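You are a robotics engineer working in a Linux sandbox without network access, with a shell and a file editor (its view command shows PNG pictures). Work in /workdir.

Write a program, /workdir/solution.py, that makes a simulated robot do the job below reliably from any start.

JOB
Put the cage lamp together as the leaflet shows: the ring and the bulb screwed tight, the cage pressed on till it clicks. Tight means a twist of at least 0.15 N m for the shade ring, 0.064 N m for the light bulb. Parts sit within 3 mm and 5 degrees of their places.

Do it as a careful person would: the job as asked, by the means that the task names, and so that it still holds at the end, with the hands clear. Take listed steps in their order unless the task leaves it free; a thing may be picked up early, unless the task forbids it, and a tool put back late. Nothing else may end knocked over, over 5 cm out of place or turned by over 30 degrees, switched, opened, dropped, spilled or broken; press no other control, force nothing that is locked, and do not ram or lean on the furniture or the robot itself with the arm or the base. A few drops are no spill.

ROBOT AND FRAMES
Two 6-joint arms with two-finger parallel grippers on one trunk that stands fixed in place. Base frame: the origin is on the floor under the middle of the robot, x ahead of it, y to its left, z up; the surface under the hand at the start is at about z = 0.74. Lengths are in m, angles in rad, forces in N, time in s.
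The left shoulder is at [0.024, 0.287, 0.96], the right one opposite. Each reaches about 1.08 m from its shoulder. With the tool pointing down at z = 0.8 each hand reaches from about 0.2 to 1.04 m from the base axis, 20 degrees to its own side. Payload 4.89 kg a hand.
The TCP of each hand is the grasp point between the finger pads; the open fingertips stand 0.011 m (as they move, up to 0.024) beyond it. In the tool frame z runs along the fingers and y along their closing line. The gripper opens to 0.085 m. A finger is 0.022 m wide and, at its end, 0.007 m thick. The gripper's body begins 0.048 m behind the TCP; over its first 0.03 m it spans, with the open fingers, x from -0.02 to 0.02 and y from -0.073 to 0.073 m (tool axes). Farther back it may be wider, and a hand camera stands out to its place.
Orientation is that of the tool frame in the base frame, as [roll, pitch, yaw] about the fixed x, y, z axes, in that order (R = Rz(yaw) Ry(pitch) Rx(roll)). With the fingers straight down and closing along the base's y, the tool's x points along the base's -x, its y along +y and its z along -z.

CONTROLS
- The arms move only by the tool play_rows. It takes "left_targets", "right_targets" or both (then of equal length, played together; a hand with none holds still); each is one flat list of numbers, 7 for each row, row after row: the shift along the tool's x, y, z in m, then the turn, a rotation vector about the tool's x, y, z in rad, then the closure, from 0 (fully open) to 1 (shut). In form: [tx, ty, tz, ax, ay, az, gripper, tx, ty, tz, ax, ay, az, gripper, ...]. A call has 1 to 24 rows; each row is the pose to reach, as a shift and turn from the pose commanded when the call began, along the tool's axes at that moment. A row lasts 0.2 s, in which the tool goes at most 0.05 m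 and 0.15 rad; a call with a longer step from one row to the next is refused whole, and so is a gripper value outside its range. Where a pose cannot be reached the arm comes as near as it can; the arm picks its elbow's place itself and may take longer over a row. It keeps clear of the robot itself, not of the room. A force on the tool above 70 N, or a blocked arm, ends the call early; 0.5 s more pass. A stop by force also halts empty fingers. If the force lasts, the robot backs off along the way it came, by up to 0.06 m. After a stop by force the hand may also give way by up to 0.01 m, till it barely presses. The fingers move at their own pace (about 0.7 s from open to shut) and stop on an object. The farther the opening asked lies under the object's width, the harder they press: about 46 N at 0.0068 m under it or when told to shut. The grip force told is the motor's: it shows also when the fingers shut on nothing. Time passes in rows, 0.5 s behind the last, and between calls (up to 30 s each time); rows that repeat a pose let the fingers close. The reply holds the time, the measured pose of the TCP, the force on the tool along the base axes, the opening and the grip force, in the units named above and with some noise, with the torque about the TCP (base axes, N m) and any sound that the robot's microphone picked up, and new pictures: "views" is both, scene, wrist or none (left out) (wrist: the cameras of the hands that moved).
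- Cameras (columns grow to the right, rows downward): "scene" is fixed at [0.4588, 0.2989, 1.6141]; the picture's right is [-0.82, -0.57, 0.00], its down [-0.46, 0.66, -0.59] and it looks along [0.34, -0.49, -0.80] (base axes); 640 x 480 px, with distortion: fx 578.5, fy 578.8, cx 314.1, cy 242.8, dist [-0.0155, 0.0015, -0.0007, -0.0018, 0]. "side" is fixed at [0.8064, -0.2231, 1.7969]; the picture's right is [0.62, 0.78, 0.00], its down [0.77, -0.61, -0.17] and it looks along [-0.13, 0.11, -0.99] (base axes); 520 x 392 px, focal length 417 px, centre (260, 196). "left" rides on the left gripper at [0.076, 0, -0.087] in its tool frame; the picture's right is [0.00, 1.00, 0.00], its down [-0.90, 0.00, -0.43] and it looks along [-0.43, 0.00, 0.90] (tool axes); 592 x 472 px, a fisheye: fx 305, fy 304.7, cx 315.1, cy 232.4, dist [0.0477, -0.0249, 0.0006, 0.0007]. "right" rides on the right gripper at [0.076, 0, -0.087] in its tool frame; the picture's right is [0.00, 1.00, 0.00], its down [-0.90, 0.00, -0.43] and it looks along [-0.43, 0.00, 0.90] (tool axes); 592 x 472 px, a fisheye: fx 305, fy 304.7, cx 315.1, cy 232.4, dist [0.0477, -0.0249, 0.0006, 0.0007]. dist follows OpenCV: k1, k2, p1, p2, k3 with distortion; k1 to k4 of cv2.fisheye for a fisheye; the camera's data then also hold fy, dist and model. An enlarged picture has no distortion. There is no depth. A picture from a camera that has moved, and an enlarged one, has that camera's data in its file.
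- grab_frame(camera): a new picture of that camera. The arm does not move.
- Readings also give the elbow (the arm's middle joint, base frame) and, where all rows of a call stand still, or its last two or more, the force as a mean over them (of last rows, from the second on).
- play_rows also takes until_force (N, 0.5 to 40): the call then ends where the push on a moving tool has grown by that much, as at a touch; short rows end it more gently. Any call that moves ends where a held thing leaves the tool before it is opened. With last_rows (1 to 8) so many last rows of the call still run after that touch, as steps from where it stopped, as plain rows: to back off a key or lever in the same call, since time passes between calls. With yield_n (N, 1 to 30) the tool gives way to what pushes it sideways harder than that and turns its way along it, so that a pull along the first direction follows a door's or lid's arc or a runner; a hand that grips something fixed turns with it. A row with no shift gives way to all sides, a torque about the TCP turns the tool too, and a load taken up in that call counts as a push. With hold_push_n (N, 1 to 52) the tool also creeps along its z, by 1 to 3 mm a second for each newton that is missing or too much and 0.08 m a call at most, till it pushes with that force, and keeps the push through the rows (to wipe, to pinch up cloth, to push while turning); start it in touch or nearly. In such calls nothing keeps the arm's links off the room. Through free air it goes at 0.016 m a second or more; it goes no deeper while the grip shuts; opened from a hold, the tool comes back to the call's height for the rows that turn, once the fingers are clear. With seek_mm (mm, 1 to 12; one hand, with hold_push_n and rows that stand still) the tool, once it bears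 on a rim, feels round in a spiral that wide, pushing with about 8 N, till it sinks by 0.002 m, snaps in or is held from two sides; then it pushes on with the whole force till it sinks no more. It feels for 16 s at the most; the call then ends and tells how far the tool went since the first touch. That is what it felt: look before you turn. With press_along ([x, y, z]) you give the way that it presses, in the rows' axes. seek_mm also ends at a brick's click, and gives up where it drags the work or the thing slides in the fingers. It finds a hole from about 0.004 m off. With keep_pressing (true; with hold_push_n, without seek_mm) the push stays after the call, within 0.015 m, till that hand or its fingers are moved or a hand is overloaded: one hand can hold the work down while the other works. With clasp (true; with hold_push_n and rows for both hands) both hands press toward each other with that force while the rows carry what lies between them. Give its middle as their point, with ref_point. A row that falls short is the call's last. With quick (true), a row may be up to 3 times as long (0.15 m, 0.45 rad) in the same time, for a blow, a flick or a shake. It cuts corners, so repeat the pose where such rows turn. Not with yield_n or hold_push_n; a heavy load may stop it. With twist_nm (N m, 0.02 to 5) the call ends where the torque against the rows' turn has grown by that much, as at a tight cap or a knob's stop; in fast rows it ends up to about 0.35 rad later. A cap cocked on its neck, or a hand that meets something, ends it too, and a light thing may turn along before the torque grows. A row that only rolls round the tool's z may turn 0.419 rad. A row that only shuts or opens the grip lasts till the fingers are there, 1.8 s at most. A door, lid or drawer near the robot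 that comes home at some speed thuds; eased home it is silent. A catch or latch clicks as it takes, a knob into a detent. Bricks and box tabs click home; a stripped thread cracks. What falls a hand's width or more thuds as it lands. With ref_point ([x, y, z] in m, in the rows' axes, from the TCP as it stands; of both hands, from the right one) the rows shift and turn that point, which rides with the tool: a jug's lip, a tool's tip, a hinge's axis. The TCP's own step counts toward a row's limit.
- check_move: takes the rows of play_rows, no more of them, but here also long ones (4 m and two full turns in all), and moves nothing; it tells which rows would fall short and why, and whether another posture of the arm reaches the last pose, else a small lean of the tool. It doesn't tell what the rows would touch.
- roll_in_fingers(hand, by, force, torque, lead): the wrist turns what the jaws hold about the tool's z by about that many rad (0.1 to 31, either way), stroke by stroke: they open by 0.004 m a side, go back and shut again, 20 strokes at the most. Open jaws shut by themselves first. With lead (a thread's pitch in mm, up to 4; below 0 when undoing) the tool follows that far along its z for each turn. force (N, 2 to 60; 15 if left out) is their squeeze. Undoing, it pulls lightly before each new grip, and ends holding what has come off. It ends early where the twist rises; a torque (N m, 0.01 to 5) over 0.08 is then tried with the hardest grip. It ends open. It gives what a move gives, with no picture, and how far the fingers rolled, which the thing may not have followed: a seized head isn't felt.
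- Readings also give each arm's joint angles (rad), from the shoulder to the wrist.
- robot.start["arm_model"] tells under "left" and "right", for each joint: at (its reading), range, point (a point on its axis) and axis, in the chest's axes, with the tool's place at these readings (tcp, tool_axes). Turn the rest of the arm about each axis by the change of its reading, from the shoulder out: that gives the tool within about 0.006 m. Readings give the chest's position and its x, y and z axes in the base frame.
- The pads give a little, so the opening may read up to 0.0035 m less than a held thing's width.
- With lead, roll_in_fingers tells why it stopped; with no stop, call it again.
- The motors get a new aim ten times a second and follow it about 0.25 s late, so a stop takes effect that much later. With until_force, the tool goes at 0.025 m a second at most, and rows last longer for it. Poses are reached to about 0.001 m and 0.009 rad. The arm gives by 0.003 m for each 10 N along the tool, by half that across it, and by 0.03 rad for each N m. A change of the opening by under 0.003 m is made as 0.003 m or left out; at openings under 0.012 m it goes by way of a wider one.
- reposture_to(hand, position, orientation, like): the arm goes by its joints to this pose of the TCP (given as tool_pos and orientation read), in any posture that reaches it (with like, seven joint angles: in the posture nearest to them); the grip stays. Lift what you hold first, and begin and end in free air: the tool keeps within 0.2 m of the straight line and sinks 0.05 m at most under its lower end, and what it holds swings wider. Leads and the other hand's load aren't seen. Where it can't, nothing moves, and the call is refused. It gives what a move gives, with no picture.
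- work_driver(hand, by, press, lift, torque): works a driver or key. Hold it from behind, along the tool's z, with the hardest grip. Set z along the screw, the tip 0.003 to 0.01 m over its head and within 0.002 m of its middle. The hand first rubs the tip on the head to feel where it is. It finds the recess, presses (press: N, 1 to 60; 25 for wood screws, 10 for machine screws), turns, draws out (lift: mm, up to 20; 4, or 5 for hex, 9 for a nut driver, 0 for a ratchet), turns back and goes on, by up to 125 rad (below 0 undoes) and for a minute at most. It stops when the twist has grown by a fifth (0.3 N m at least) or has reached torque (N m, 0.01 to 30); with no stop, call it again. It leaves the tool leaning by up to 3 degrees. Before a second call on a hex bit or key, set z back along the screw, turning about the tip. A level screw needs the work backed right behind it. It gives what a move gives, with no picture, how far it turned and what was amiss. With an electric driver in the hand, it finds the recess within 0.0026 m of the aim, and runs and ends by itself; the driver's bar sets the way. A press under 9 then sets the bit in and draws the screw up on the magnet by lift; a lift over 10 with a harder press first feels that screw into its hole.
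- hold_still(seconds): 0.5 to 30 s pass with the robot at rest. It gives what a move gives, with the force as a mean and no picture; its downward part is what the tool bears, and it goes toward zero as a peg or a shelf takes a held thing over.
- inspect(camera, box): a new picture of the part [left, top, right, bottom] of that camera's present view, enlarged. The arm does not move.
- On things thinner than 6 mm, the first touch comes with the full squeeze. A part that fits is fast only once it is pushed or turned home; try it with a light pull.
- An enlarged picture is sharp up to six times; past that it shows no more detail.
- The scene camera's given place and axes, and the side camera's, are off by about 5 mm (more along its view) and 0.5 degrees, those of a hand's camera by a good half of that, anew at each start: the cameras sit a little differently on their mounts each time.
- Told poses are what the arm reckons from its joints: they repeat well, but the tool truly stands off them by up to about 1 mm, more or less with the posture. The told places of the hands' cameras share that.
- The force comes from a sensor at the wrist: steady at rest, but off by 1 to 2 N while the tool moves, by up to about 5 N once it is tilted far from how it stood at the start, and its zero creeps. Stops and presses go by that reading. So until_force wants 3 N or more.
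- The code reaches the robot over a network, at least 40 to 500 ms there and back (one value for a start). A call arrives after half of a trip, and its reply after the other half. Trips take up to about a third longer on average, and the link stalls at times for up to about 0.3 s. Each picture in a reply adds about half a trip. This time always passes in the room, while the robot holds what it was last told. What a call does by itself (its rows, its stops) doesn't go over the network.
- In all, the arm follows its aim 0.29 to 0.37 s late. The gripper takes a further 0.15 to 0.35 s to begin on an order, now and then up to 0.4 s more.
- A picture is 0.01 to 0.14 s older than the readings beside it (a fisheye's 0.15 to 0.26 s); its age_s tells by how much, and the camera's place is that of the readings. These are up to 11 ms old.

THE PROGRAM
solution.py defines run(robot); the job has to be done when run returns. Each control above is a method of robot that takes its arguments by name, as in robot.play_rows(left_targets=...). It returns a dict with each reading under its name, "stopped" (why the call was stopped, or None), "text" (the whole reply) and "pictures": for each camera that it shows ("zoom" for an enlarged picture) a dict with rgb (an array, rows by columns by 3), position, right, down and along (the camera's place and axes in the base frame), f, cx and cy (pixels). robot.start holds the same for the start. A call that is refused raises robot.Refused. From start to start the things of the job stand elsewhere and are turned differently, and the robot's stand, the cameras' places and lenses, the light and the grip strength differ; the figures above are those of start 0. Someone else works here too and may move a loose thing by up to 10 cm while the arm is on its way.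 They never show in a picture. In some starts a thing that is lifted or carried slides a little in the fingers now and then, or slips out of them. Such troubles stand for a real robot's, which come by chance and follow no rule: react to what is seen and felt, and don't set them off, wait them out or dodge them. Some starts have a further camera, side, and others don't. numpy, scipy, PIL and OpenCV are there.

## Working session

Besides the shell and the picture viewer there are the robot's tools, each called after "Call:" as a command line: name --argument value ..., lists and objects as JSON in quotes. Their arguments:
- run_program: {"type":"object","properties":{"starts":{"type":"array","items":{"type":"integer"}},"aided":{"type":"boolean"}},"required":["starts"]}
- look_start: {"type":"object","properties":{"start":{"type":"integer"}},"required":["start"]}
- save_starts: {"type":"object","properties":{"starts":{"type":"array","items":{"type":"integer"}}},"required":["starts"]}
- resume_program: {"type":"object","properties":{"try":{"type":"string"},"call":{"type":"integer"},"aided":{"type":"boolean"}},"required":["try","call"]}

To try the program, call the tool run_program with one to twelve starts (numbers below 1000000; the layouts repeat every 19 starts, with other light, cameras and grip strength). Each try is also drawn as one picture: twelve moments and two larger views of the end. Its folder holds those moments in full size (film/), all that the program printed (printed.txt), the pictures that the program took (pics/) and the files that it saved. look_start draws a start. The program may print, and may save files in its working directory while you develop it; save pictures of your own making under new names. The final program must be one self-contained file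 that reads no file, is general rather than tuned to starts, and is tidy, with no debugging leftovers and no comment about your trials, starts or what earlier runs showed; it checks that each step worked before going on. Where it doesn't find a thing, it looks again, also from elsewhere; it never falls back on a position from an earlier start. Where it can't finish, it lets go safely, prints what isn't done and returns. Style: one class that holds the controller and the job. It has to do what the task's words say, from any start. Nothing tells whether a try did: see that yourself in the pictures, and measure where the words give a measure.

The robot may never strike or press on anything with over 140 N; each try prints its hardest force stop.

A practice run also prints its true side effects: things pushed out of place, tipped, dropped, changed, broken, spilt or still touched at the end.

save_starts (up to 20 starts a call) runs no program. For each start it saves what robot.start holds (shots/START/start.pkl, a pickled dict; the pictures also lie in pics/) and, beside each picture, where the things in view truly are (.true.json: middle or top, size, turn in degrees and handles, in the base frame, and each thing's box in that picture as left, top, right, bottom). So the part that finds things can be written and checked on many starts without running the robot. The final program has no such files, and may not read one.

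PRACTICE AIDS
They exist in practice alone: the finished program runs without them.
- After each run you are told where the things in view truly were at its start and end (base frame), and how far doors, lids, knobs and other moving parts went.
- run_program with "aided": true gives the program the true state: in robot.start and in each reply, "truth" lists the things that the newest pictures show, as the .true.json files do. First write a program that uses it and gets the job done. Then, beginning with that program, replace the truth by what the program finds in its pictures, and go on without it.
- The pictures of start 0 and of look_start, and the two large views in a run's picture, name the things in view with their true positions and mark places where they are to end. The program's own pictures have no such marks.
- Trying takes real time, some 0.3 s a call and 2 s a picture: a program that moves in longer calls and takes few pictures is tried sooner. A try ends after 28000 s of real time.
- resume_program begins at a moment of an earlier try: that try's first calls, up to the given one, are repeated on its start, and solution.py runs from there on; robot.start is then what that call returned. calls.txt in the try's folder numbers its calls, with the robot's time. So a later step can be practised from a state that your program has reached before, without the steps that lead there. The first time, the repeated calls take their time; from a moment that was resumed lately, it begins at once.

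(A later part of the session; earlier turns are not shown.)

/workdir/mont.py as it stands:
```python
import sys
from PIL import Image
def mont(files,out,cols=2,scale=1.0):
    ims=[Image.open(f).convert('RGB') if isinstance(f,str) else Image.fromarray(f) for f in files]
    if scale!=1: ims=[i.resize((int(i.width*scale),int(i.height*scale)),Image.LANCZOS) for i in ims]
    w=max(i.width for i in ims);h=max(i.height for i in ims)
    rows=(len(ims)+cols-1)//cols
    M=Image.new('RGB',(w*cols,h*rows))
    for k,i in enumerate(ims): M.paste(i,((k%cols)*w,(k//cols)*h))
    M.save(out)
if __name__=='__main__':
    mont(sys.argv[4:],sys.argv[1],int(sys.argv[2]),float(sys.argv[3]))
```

View /workdir/v/a.png

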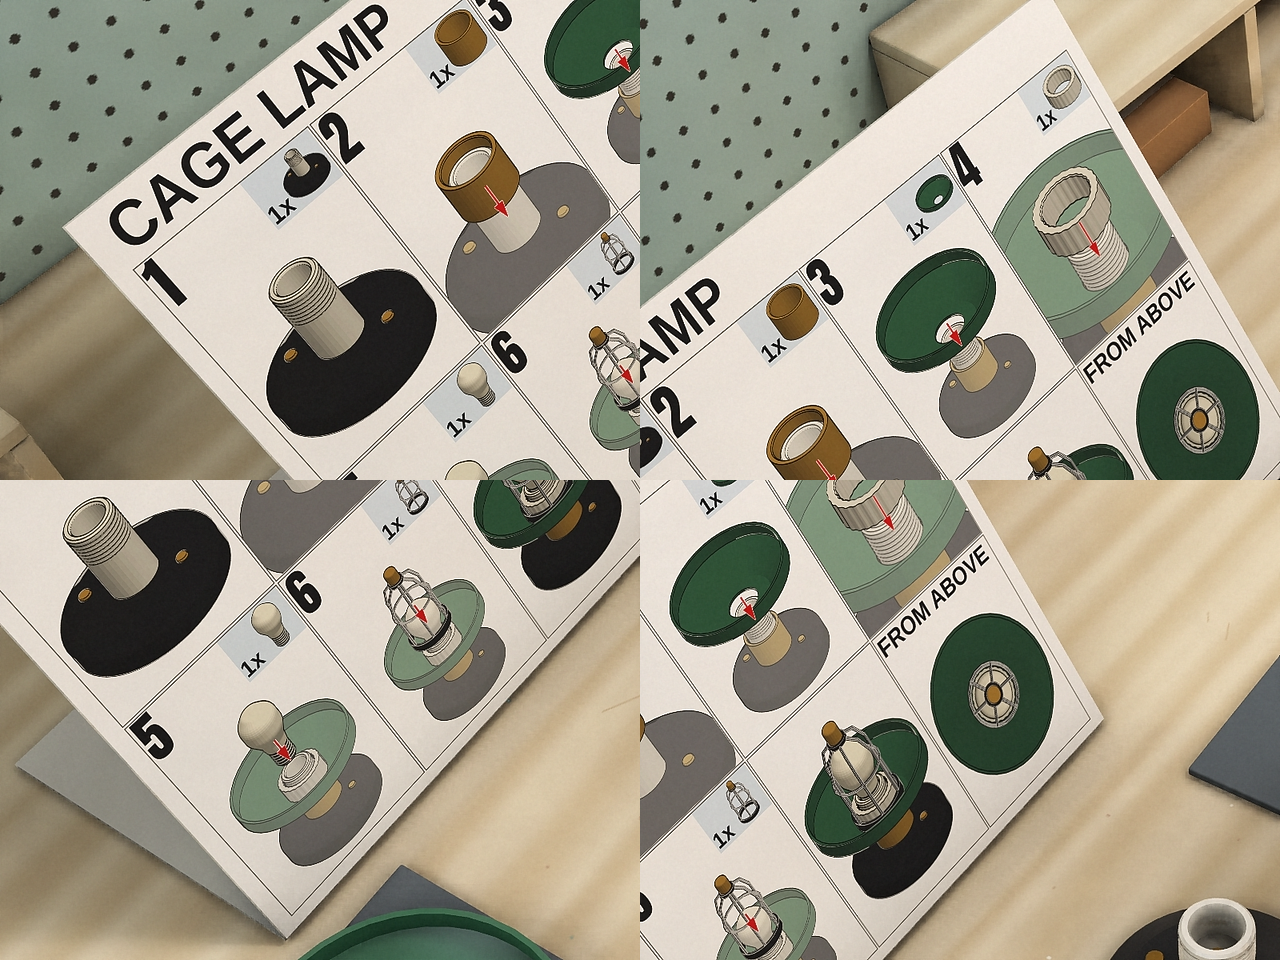

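View /workdir/v/b.png

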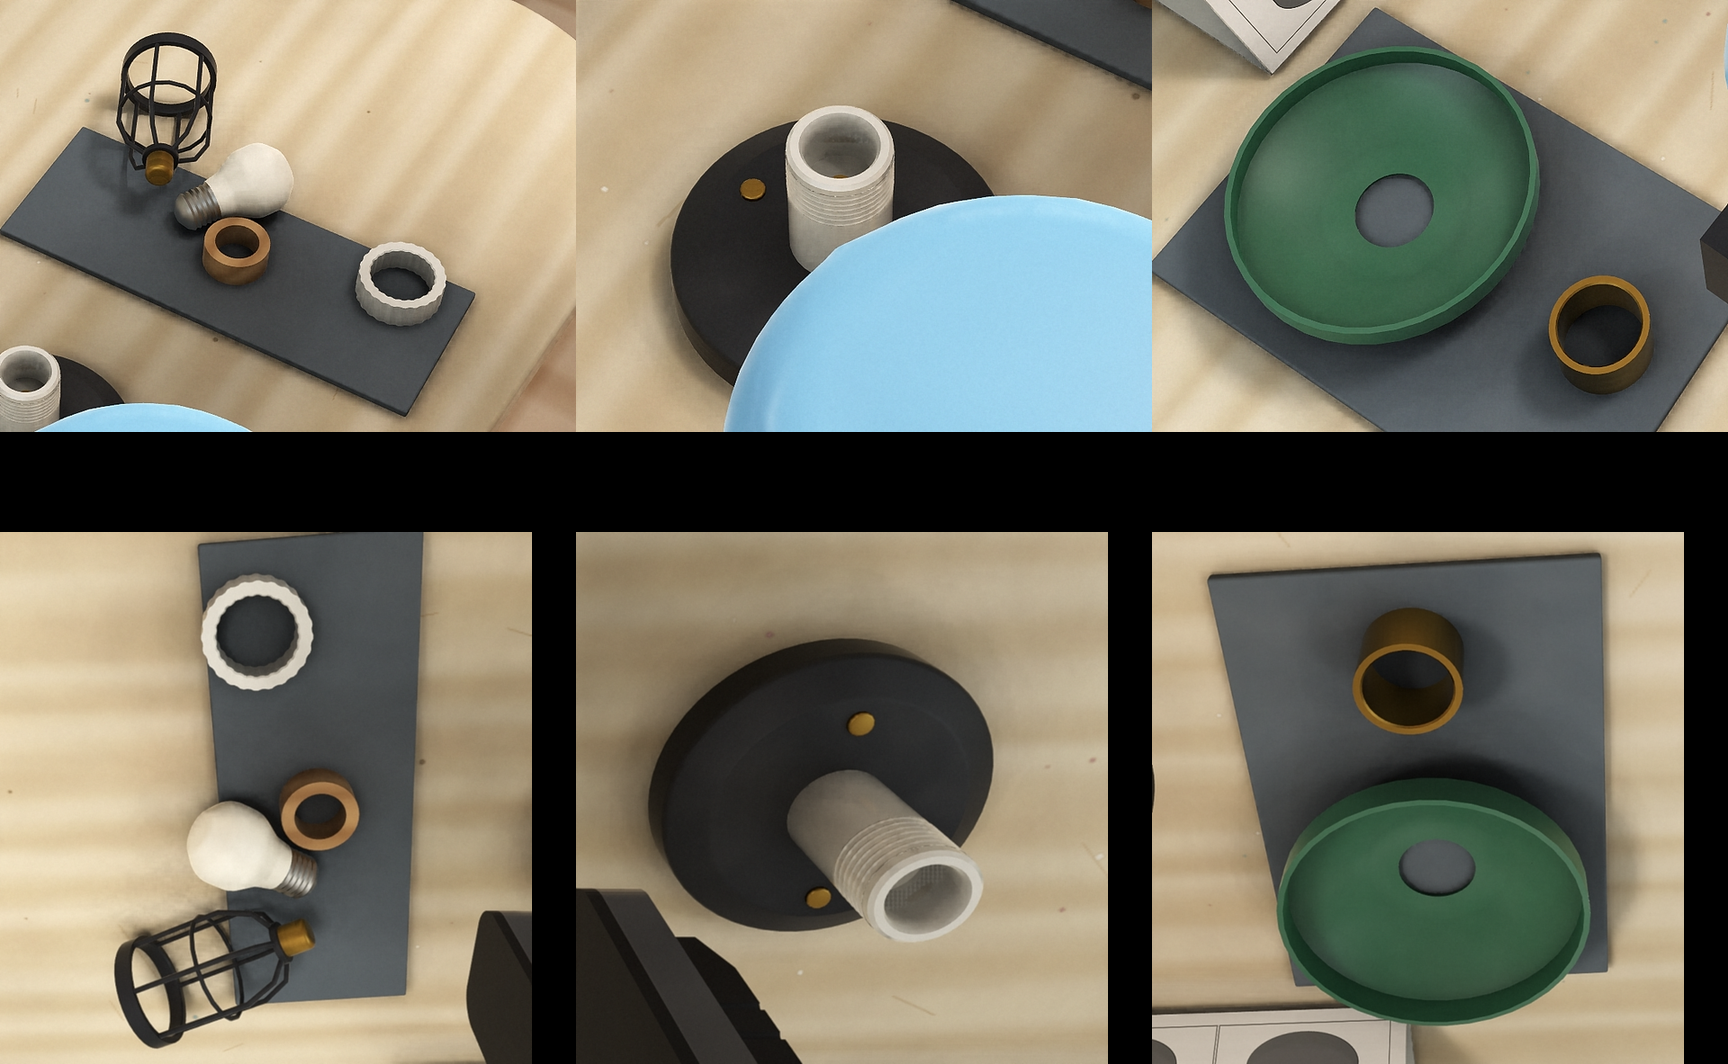

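```bash
cd /workdir; cat > summ.py <<'EOF'
import json,glob,pickle,sys
for s in map(int,sys.argv[1:]):
    T={}
    cams=[]
    for f in sorted(glob.glob(f'shots/{s}/pics/*.true.json')):
        cams.append(f.split('_')[-1].split('.')[0])
        for t in json.load(open(f))['things']: T[t['name']]=t
    st=pickle.load(open(f'shots/{s}/start.pkl','rb'))
    print('==',s,cams,'L',st['left_tool_pos'],'R',st['right_tool_pos'],'chest',st['chest position'], 'scene',st['pictures']['scene']['position'])
    for n,t in T.items(): print('   %-13s'%n,t['centre'],t['size'],'yaw',t['yaw'],'tilt',t['tilt'],t['foot_top_z'])
EOF
python3 summ.py $(seq 0 18)
```

```text
== 0 ['left', 'right', 'scene', 'side'] L [0.5393, 0.151, 1.0457] R [0.6669, -0.4401, 1.0433] chest [0.0, 0.0002, 0.9599] scene [0.4588 0.2989 1.6141]
   lamp base     [0.81, -0.183, 0.781] [0.13, 0.13, 0.082] yaw -177.0 tilt 0 [0.74, 0.822]
   brass sleeve  [0.723, 0.114, 0.761] [0.049, 0.049, 0.03] yaw -86.0 tilt 0 [0.746, 0.776]
   enamel shade  [0.858, 0.123, 0.764] [0.156, 0.156, 0.037] yaw -86.0 tilt 0 [0.746, 0.783]
   shade ring    [0.686, -0.418, 0.755] [0.054, 0.054, 0.018] yaw -16.0 tilt 0 [0.746, 0.764]
   light bulb    [0.81, -0.414, 0.765] [0.046, 0.046, 0.08] yaw 4.0 tilt 78 [0.729, 0.801]
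   wire cage     [0.875, -0.432, 0.776] [0.066, 0.066, 0.109] yaw -152.0 tilt 85 [0.733, 0.82]
   bulb board    [0.786, -0.38, 0.752] [0.11, 0.29, 0.024] yaw -85.0 tilt 0 [0.74, 0.764]
   shade board   [0.813, 0.12, 0.743] [0.18, 0.27, 0.006] yaw -86.0 tilt 0 [0.74, 0.746]
== 1 ['left', 'right', 'scene', 'side'] L [0.632, 0.2837, 0.9897] R [0.6013, -0.3322, 1.0168] chest [0.0001, 0.0001, 0.96] scene [ 0.5187 -0.4592  1.6148]
   lamp base     [0.78, -0.041, 0.781] [0.13, 0.13, 0.082] yaw 42.0 tilt 0 [0.74, 0.822]
   brass sleeve  [0.709, 0.251, 0.761] [0.049, 0.049, 0.03] yaw -86.0 tilt 0 [0.746, 0.776]
   enamel shade  [0.837, 0.274, 0.764] [0.156, 0.156, 0.037] yaw -178.0 tilt 0 [0.746, 0.783]
   shade ring    [0.727, -0.309, 0.755] [0.054, 0.054, 0.018] yaw -55.0 tilt 0 [0.746, 0.764]
   light bulb    [0.799, -0.288, 0.786] [0.046, 0.046, 0.08] yaw 6.0 tilt 0 [0.746, 0.826]
   wire cage     [0.883, -0.257, 0.776] [0.066, 0.066, 0.109] yaw -79.0 tilt 103 [0.732, 0.821]
   shade board   [0.799, 0.257, 0.743] [0.18, 0.27, 0.006] yaw -86.0 tilt 0 [0.74, 0.746]
   bulb board    [0.799, -0.288, 0.752] [0.11, 0.29, 0.024] yaw -84.0 tilt 0 [0.74, 0.764]
== 2 ['left', 'right', 'scene', 'side'] L [0.5224, 0.2036, 0.9942] R [0.6402, -0.2443, 1.0457] chest [-0.0, -0.0001, 0.96] scene [0.5562 0.626  1.6424]
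   lamp base     [0.841, 0.118, 0.781] [0.13, 0.13, 0.082] yaw 7.0 tilt 0 [0.74, 0.822]
   brass sleeve  [0.735, 0.3, 0.761] [0.049, 0.049, 0.03] yaw -90.0 tilt 0 [0.746, 0.776]
   enamel shade  [0.905, 0.333, 0.764] [0.156, 0.156, 0.037] yaw 61.0 tilt 0 [0.746, 0.783]
   shade ring    [0.724, -0.215, 0.755] [0.054, 0.054, 0.018] yaw -18.0 tilt 0 [0.746, 0.764]
   light bulb    [0.711, -0.356, 0.76] [0.046, 0.046, 0.08] yaw -177.0 tilt 78 [0.719, 0.8]
   wire cage     [0.953, -0.226, 0.778] [0.066, 0.066, 0.109] yaw -161.0 tilt 84 [0.739, 0.817]
   bulb board    [0.82, -0.221, 0.752] [0.11, 0.29, 0.024] yaw -76.0 tilt 0 [0.74, 0.764]
   shade board   [0.825, 0.3, 0.743] [0.18, 0.27, 0.006] yaw -90.0 tilt 0 [0.74, 0.746]
== 3 ['left', 'right', 'scene', 'side'] L [0.5613, 0.3098, 0.9962] R [0.5967, -0.1612, 1.018] chest [-0.0001, 0.0001, 0.96] scene [0.4271 0.5032 1.5908]
   lamp base     [0.847, 0.067, 0.781] [0.13, 0.13, 0.082] yaw -43.0 tilt 0 [0.74, 0.822]
   brass sleeve  [0.782, 0.338, 0.761] [0.049, 0.049, 0.03] yaw 29.0 tilt 0 [0.746, 0.776]
   enamel shade  [0.923, 0.321, 0.764] [0.156, 0.156, 0.037] yaw -175.0 tilt 0 [0.746, 0.783]
   shade ring    [0.716, -0.238, 0.753] [0.054, 0.054, 0.018] yaw -134.0 tilt 9 [0.738, 0.768]
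   light bulb    [0.83, -0.17, 0.786] [0.046, 0.046, 0.08] yaw 0.0 tilt 0 [0.746, 0.826]
   wire cage     [0.925, -0.207, 0.776] [0.066, 0.066, 0.109] yaw 54.0 tilt 103 [0.732, 0.821]
   bulb board    [0.83, -0.17, 0.752] [0.11, 0.29, 0.024] yaw -90.0 tilt 0 [0.74, 0.764]
   shade board   [0.861, 0.359, 0.743] [0.18, 0.27, 0.006] yaw -98.0 tilt 0 [0.74, 0.746]
== 4 ['left', 'right', 'scene', 'side'] L [0.6286, 0.2838, 1.0846] R [0.6307, -0.2448, 1.0018] chest [0.0001, 0.0001, 0.9602] scene [ 1.0906 -0.3851  1.6564]
   lamp base     [0.777, -0.03, 0.781] [0.13, 0.13, 0.082] yaw -17.0 tilt 0 [0.74, 0.822]
   brass sleeve  [0.697, 0.274, 0.761] [0.049, 0.049, 0.03] yaw -101.0 tilt 0 [0.746, 0.776]
   enamel shade  [0.83, 0.25, 0.764] [0.156, 0.156, 0.037] yaw -101.0 tilt 0 [0.746, 0.783]
   shade ring    [0.668, -0.328, 0.755] [0.054, 0.054, 0.018] yaw 97.0 tilt 12 [0.739, 0.77]
   light bulb    [0.7, -0.241, 0.766] [0.046, 0.046, 0.08] yaw 80.0 tilt 77 [0.734, 0.797]
   wire cage     [0.901, -0.328, 0.774] [0.066, 0.066, 0.109] yaw 161.0 tilt 88 [0.739, 0.81]
   bulb board    [0.78, -0.27, 0.752] [0.11, 0.29, 0.024] yaw -90.0 tilt 0 [0.74, 0.764]
   shade board   [0.786, 0.258, 0.743] [0.18, 0.27, 0.006] yaw -101.0 tilt 0 [0.74, 0.746]
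== 5 ['left', 'right', 'scene', 'side'] L [0.5772, 0.2012, 1.0279] R [0.6916, -0.2274, 0.9939] chest [-0.0, -0.0001, 0.9599] scene [0.3001 0.9392 1.531 ]
   lamp base     [0.868, 0.038, 0.781] [0.13, 0.13, 0.082] yaw 33.0 tilt 0 [0.74, 0.822]
   brass sleeve  [0.772, 0.305, 0.761] [0.049, 0.049, 0.03] yaw -6.0 tilt 0 [0.746, 0.776]
   enamel shade  [0.901, 0.286, 0.764] [0.156, 0.156, 0.037] yaw -175.0 tilt 0 [0.746, 0.783]
   shade ring    [0.704, -0.254, 0.755] [0.054, 0.054, 0.018] yaw -121.0 tilt 0 [0.746, 0.764]
   light bulb    [0.845, -0.253, 0.765] [0.046, 0.046, 0.08] yaw 135.0 tilt 78 [0.73, 0.801]
   wire cage     [0.982, -0.187, 0.774] [0.066, 0.066, 0.109] yaw 127.0 tilt 113 [0.714, 0.834]
   bulb board    [0.83, -0.22, 0.752] [0.11, 0.29, 0.024] yaw -90.0 tilt 0 [0.74, 0.764]
   shade board   [0.814, 0.298, 0.743] [0.18, 0.27, 0.006] yaw -88.0 tilt 0 [0.74, 0.746]
== 6 ['left', 'right', 'scene', 'side'] L [0.6038, 0.1083, 1.0842] R [0.5951, -0.3233, 1.0929] chest [0.0002, -0.0001, 0.9601] scene [0.6174 0.5508 1.4442]
   lamp base     [0.869, -0.153, 0.781] [0.13, 0.13, 0.082] yaw 148.0 tilt 0 [0.74, 0.822]
   brass sleeve  [0.744, 0.117, 0.761] [0.049, 0.049, 0.03] yaw -83.0 tilt 0 [0.746, 0.776]
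   enamel shade  [0.9, 0.123, 0.764] [0.156, 0.156, 0.037] yaw 66.0 tilt 0 [0.746, 0.783]
   shade ring    [0.778, -0.427, 0.754] [0.054, 0.054, 0.018] yaw 143.0 tilt 10 [0.738, 0.769]
   light bulb    [0.875, -0.4, 0.766] [0.046, 0.046, 0.08] yaw 60.0 tilt 78 [0.731, 0.8]
   wire cage     [0.978, -0.401, 0.778] [0.066, 0.066, 0.109] yaw 165.0 tilt 84 [0.739, 0.817]
   shade board   [0.833, 0.128, 0.743] [0.18, 0.27, 0.006] yaw -83.0 tilt 0 [0.74, 0.746]
   bulb board    [0.845, -0.366, 0.752] [0.11, 0.29, 0.024] yaw -92.0 tilt 0 [0.74, 0.764]
== 7 ['left', 'right', 'scene', 'side'] L [0.6044, 0.3315, 1.0267] R [0.5414, -0.1466, 1.0951] chest [-0.0001, -0.0, 0.9601] scene [ 1.4474 -0.0195  1.4635]
   lamp base     [0.844, 0.092, 0.781] [0.13, 0.13, 0.082] yaw 69.0 tilt 0 [0.74, 0.822]
   brass sleeve  [0.748, 0.34, 0.761] [0.049, 0.049, 0.03] yaw -88.0 tilt 0 [0.746, 0.776]
   enamel shade  [0.883, 0.345, 0.764] [0.156, 0.156, 0.037] yaw -88.0 tilt 0 [0.746, 0.783]
   shade ring    [0.835, -0.236, 0.753] [0.054, 0.054, 0.018] yaw 2.0 tilt 8 [0.739, 0.766]
   light bulb    [0.693, -0.197, 0.763] [0.046, 0.046, 0.08] yaw -166.0 tilt 70 [0.728, 0.799]
   wire cage     [0.956, -0.16, 0.776] [0.066, 0.066, 0.109] yaw -174.0 tilt 103 [0.732, 0.821]
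   shade board   [0.838, 0.344, 0.743] [0.18, 0.27, 0.006] yaw -88.0 tilt 0 [0.74, 0.746]
== 8 ['left', 'right', 'scene', 'side'] L [0.6356, 0.2312, 1.0323] R [0.5898, -0.3966, 1.0955] chest [0.0, 0.0001, 0.96] scene [ 1.1279 -0.5636  1.5436]
   lamp base     [0.809, -0.097, 0.781] [0.13, 0.13, 0.082] yaw -67.0 tilt 0 [0.74, 0.822]
   brass sleeve  [0.705, 0.186, 0.761] [0.049, 0.049, 0.03] yaw -83.0 tilt 0 [0.746, 0.776]
   enamel shade  [0.851, 0.179, 0.764] [0.156, 0.156, 0.037] yaw -177.0 tilt 0 [0.746, 0.783]
   shade ring    [0.654, -0.385, 0.754] [0.054, 0.054, 0.018] yaw -153.0 tilt 11 [0.739, 0.769]
   light bulb    [0.8, -0.341, 0.786] [0.046, 0.046, 0.08] yaw 10.0 tilt 0 [0.746, 0.826]
   wire cage     [0.902, -0.317, 0.776] [0.066, 0.066, 0.109] yaw -25.0 tilt 103 [0.732, 0.821]
   shade board   [0.794, 0.197, 0.743] [0.18, 0.27, 0.006] yaw -83.0 tilt 0 [0.74, 0.746]
   bulb board    [0.8, -0.341, 0.752] [0.11, 0.29, 0.024] yaw -80.0 tilt 0 [0.74, 0.764]
== 9 ['left', 'right', 'scene', 'side'] L [0.5168, 0.2159, 1.0682] R [0.5705, -0.224, 0.9944] chest [-0.0001, -0.0001, 0.9599] scene [0.4948 0.7559 1.4042]
   lamp base     [0.862, 0.079, 0.781] [0.13, 0.13, 0.082] yaw 30.0 tilt 0 [0.74, 0.822]
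   brass sleeve  [0.735, 0.3, 0.761] [0.049, 0.049, 0.03] yaw -90.0 tilt 0 [0.746, 0.776]
   enamel shade  [0.893, 0.297, 0.764] [0.156, 0.156, 0.037] yaw 126.0 tilt 0 [0.746, 0.783]
   shade ring    [0.727, -0.268, 0.755] [0.054, 0.054, 0.018] yaw -61.0 tilt 0 [0.746, 0.764]
   light bulb    [0.845, -0.348, 0.76] [0.046, 0.046, 0.08] yaw -79.0 tilt 78 [0.721, 0.798]
   wire cage     [0.936, -0.175, 0.776] [0.066, 0.066, 0.109] yaw -154.0 tilt 103 [0.731, 0.821]
   bulb board    [0.83, -0.22, 0.752] [0.11, 0.29, 0.024] yaw -90.0 tilt 0 [0.74, 0.764]
== 10 ['left', 'right', 'scene', 'side'] L [0.6599, 0.2525, 1.0404] R [0.5366, -0.1624, 1.0766] chest [-0.0, 0.0001, 0.9602] scene [ 0.2028 -0.7263  2.2299]
   lamp base     [0.777, 0.061, 0.781] [0.13, 0.13, 0.082] yaw 78.0 tilt 0 [0.74, 0.822]
   brass sleeve  [0.691, 0.278, 0.761] [0.049, 0.049, 0.03] yaw -63.0 tilt 0 [0.746, 0.776]
   enamel shade  [0.818, 0.269, 0.764] [0.156, 0.156, 0.037] yaw -101.0 tilt 0 [0.746, 0.783]
   shade ring    [0.667, -0.269, 0.755] [0.054, 0.054, 0.018] yaw -64.0 tilt 0 [0.746, 0.764]
   light bulb    [0.853, -0.28, 0.761] [0.046, 0.046, 0.08] yaw 4.0 tilt 86 [0.73, 0.793]
   wire cage     [0.896, -0.179, 0.776] [0.066, 0.066, 0.109] yaw -145.0 tilt 103 [0.732, 0.821]
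   shade board   [0.774, 0.278, 0.743] [0.18, 0.27, 0.006] yaw -101.0 tilt 0 [0.74, 0.746]
   bulb board    [0.78, -0.22, 0.752] [0.11, 0.29, 0.024] yaw -90.0 tilt 0 [0.74, 0.764]
== 11 ['left', 'right', 'scene', 'side'] L [0.662, 0.3293, 1.0097] R [0.5932, -0.2415, 1.0527] chest [0.0001, 0.0002, 0.9601] scene [1.3693 0.2545 1.4855]
   lamp base     [0.791, -0.039, 0.781] [0.13, 0.13, 0.082] yaw -147.0 tilt 0 [0.74, 0.822]
   brass sleeve  [0.705, 0.24, 0.761] [0.049, 0.049, 0.03] yaw -82.0 tilt 0 [0.746, 0.776]
   enamel shade  [0.839, 0.23, 0.764] [0.156, 0.156, 0.037] yaw -70.0 tilt 0 [0.746, 0.783]
   shade ring    [0.7, -0.258, 0.755] [0.054, 0.054, 0.018] yaw -54.0 tilt 0 [0.746, 0.764]
   light bulb    [0.797, -0.258, 0.786] [0.046, 0.046, 0.08] yaw -26.0 tilt 0 [0.746, 0.826]
   wire cage     [0.858, -0.331, 0.776] [0.066, 0.066, 0.109] yaw -103.0 tilt 103 [0.732, 0.821]
   shade board   [0.794, 0.253, 0.743] [0.18, 0.27, 0.006] yaw -82.0 tilt 0 [0.74, 0.746]
   bulb board    [0.797, -0.258, 0.752] [0.11, 0.29, 0.024] yaw -116.0 tilt 0 [0.74, 0.764]
== 12 ['left', 'right', 'scene', 'side'] L [0.6325, 0.3135, 0.9968] R [0.6548, -0.2238, 1.0163] chest [0.0001, 0.0, 0.9599] scene [1.1091 0.734  1.4187]
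   lamp base     [0.876, 0.088, 0.781] [0.13, 0.13, 0.082] yaw 111.0 tilt 0 [0.74, 0.822]
   brass sleeve  [0.738, 0.363, 0.761] [0.049, 0.049, 0.03] yaw -92.0 tilt 0 [0.746, 0.776]
   enamel shade  [0.902, 0.326, 0.764] [0.156, 0.156, 0.037] yaw 70.0 tilt 0 [0.746, 0.783]
   shade ring    [0.747, -0.143, 0.755] [0.054, 0.054, 0.018] yaw 77.0 tilt 0 [0.746, 0.764]
   light bulb    [0.838, -0.23, 0.762] [0.046, 0.046, 0.08] yaw 162.0 tilt 85 [0.735, 0.789]
   wire cage     [0.933, -0.156, 0.8] [0.066, 0.066, 0.109] yaw 6.0 tilt 0 [0.746, 0.855]
   shade board   [0.828, 0.359, 0.743] [0.18, 0.27, 0.006] yaw -92.0 tilt 0 [0.74, 0.746]
   bulb board    [0.834, -0.166, 0.752] [0.11, 0.29, 0.024] yaw -84.0 tilt 0 [0.74, 0.764]
== 13 ['left', 'right', 'scene', 'side'] L [0.5255, 0.1946, 1.0488] R [0.5827, -0.3143, 1.024] chest [0.0002, 0.0001, 0.9599] scene [0.1542 0.7931 2.1744]
   lamp base     [0.811, -0.032, 0.781] [0.13, 0.13, 0.082] yaw -129.0 tilt 0 [0.74, 0.822]
   brass sleeve  [0.693, 0.203, 0.761] [0.049, 0.049, 0.03] yaw -81.0 tilt 0 [0.746, 0.776]
   enamel shade  [0.832, 0.205, 0.764] [0.156, 0.156, 0.037] yaw -10.0 tilt 0 [0.746, 0.783]
   shade ring    [0.738, -0.303, 0.755] [0.054, 0.054, 0.018] yaw 78.0 tilt 0 [0.746, 0.764]
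   light bulb    [0.806, -0.388, 0.763] [0.046, 0.046, 0.08] yaw -43.0 tilt 70 [0.728, 0.799]
   wire cage     [0.881, -0.391, 0.773] [0.066, 0.066, 0.109] yaw -1.0 tilt 117 [0.718, 0.827]
   bulb board    [0.804, -0.328, 0.752] [0.11, 0.29, 0.024] yaw -87.0 tilt 0 [0.74, 0.764]
   shade board   [0.782, 0.216, 0.743] [0.18, 0.27, 0.006] yaw -81.0 tilt 0 [0.74, 0.746]
== 14 ['left', 'right', 'scene', 'side'] L [0.5254, 0.3165, 1.0226] R [0.5313, -0.1785, 1.0803] chest [-0.0003, -0.0001, 0.96] scene [ 0.6263 -0.6269  1.4426]
   lamp base     [0.828, 0.11, 0.781] [0.13, 0.13, 0.082] yaw -135.0 tilt 0 [0.74, 0.822]
   brass sleeve  [0.739, 0.328, 0.761] [0.049, 0.049, 0.03] yaw 173.0 tilt 0 [0.746, 0.776]
   enamel shade  [0.863, 0.34, 0.764] [0.156, 0.156, 0.037] yaw -91.0 tilt 0 [0.746, 0.783]
   shade ring    [0.686, -0.182, 0.755] [0.054, 0.054, 0.018] yaw -6.0 tilt 13 [0.739, 0.77]
   light bulb    [0.838, -0.213, 0.766] [0.046, 0.046, 0.08] yaw 14.0 tilt 78 [0.734, 0.798]
   wire cage     [0.979, -0.244, 0.77] [0.066, 0.066, 0.109] yaw 54.0 tilt 105 [0.725, 0.816]
   shade board   [0.818, 0.341, 0.743] [0.18, 0.27, 0.006] yaw -91.0 tilt 0 [0.74, 0.746]
== 15 ['left', 'right', 'scene', 'side'] L [0.586, 0.2322, 1.0551] R [0.5536, -0.2749, 1.0575] chest [0.0, -0.0002, 0.9601] scene [ 0.5371 -0.6757  1.5332]
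   lamp base     [0.787, -0.009, 0.781] [0.13, 0.13, 0.082] yaw -144.0 tilt 0 [0.74, 0.822]
   brass sleeve  [0.724, 0.245, 0.761] [0.049, 0.049, 0.03] yaw 4.0 tilt 0 [0.746, 0.776]
   enamel shade  [0.872, 0.258, 0.764] [0.156, 0.156, 0.037] yaw -89.0 tilt 0 [0.746, 0.783]
   shade ring    [0.635, -0.345, 0.749] [0.054, 0.054, 0.018] yaw 126.0 tilt 0 [0.74, 0.758]
   light bulb    [0.739, -0.365, 0.76] [0.046, 0.046, 0.08] yaw -149.0 tilt 78 [0.72, 0.8]
   wire cage     [0.876, -0.252, 0.776] [0.066, 0.066, 0.109] yaw -38.0 tilt 103 [0.732, 0.821]
   shade board   [0.794, 0.222, 0.743] [0.18, 0.27, 0.006] yaw -88.0 tilt 0 [0.74, 0.746]
   bulb board    [0.8, -0.268, 0.752] [0.11, 0.29, 0.024] yaw -84.0 tilt 0 [0.74, 0.764]
== 16 ['left', 'right', 'scene', 'side'] L [0.6376, 0.0802, 1.0047] R [0.5333, -0.4085, 1.0072] chest [-0.0001, -0.0001, 0.96] scene [ 0.5626 -0.6537  1.6221]
   lamp base     [0.851, -0.205, 0.781] [0.13, 0.13, 0.082] yaw -169.0 tilt 0 [0.74, 0.822]
   brass sleeve  [0.736, 0.128, 0.761] [0.049, 0.049, 0.03] yaw 152.0 tilt 0 [0.746, 0.776]
   enamel shade  [0.886, 0.139, 0.764] [0.156, 0.156, 0.037] yaw -81.0 tilt 0 [0.746, 0.783]
   shade ring    [0.759, -0.443, 0.753] [0.054, 0.054, 0.018] yaw -177.0 tilt 9 [0.74, 0.767]
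   light bulb    [0.805, -0.366, 0.765] [0.046, 0.046, 0.08] yaw -130.0 tilt 78 [0.729, 0.801]
   wire cage     [0.944, -0.446, 0.773] [0.066, 0.066, 0.109] yaw 20.0 tilt 117 [0.718, 0.827]
   shade board   [0.827, 0.153, 0.743] [0.18, 0.27, 0.006] yaw -94.0 tilt 0 [0.74, 0.746]
   bulb board    [0.847, -0.375, 0.752] [0.11, 0.29, 0.024] yaw -89.0 tilt 0 [0.74, 0.764]
== 17 ['left', 'right', 'scene', 'side'] L [0.573, 0.2813, 1.0376] R [0.6559, -0.2855, 1.0206] chest [-0.0, -0.0001, 0.9599] scene [1.1973 0.3123 1.6398]
   lamp base     [0.825, -0.038, 0.781] [0.13, 0.13, 0.082] yaw 53.0 tilt 0 [0.74, 0.822]
   brass sleeve  [0.709, 0.3, 0.761] [0.049, 0.049, 0.03] yaw 102.0 tilt 0 [0.746, 0.776]
   enamel shade  [0.869, 0.286, 0.764] [0.156, 0.156, 0.037] yaw 173.0 tilt 0 [0.746, 0.783]
   shade ring    [0.697, -0.19, 0.755] [0.054, 0.054, 0.018] yaw 137.0 tilt 0 [0.746, 0.764]
   light bulb    [0.697, -0.29, 0.763] [0.046, 0.046, 0.08] yaw -77.0 tilt 70 [0.728, 0.799]
   wire cage     [0.904, -0.293, 0.771] [0.066, 0.066, 0.109] yaw 28.0 tilt 100 [0.726, 0.817]
   bulb board    [0.78, -0.22, 0.752] [0.11, 0.29, 0.024] yaw -90.0 tilt 0 [0.74, 0.764]
   shade board   [0.789, 0.306, 0.743] [0.18, 0.27, 0.006] yaw -104.0 tilt 0 [0.74, 0.746]
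== 18 ['left', 'right', 'scene', 'side'] L [0.5255, 0.1959, 1.0311] R [0.583, -0.285, 1.0612] chest [0.0001, -0.0001, 0.9599] scene [0.5651 0.6796 1.4719]
   lamp base     [0.821, 0.001, 0.781] [0.13, 0.13, 0.082] yaw -153.0 tilt 0 [0.74, 0.822]
   brass sleeve  [0.686, 0.31, 0.761] [0.049, 0.049, 0.03] yaw -106.0 tilt 0 [0.746, 0.776]
   enamel shade  [0.838, 0.286, 0.764] [0.156, 0.156, 0.037] yaw -10.0 tilt 0 [0.746, 0.783]
   shade ring    [0.74, -0.2, 0.755] [0.054, 0.054, 0.018] yaw 178.0 tilt 0 [0.746, 0.764]
   light bulb    [0.789, -0.276, 0.76] [0.046, 0.046, 0.08] yaw 115.0 tilt 78 [0.719, 0.8]
   wire cage     [0.901, -0.225, 0.776] [0.066, 0.066, 0.109] yaw 1.0 tilt 103 [0.732, 0.821]
   shade board   [0.772, 0.285, 0.743] [0.18, 0.27, 0.006] yaw -106.0 tilt 0 [0.74, 0.746]
   bulb board    [0.801, -0.202, 0.752] [0.11, 0.29, 0.024] yaw -85.0 tilt 0 [0.74, 0.764]
```

```bash
cd /workdir; python3 mont.py v/a.png 3 1 shots/{1,2,3,4,5,6,7,8,9}/pics/000_scene.png; python3 mont.py v/b.png 3 1 shots/{10,11,12,13,14,15,16,17,18}/pics/000_scene.png
```

```text
(no output)
```

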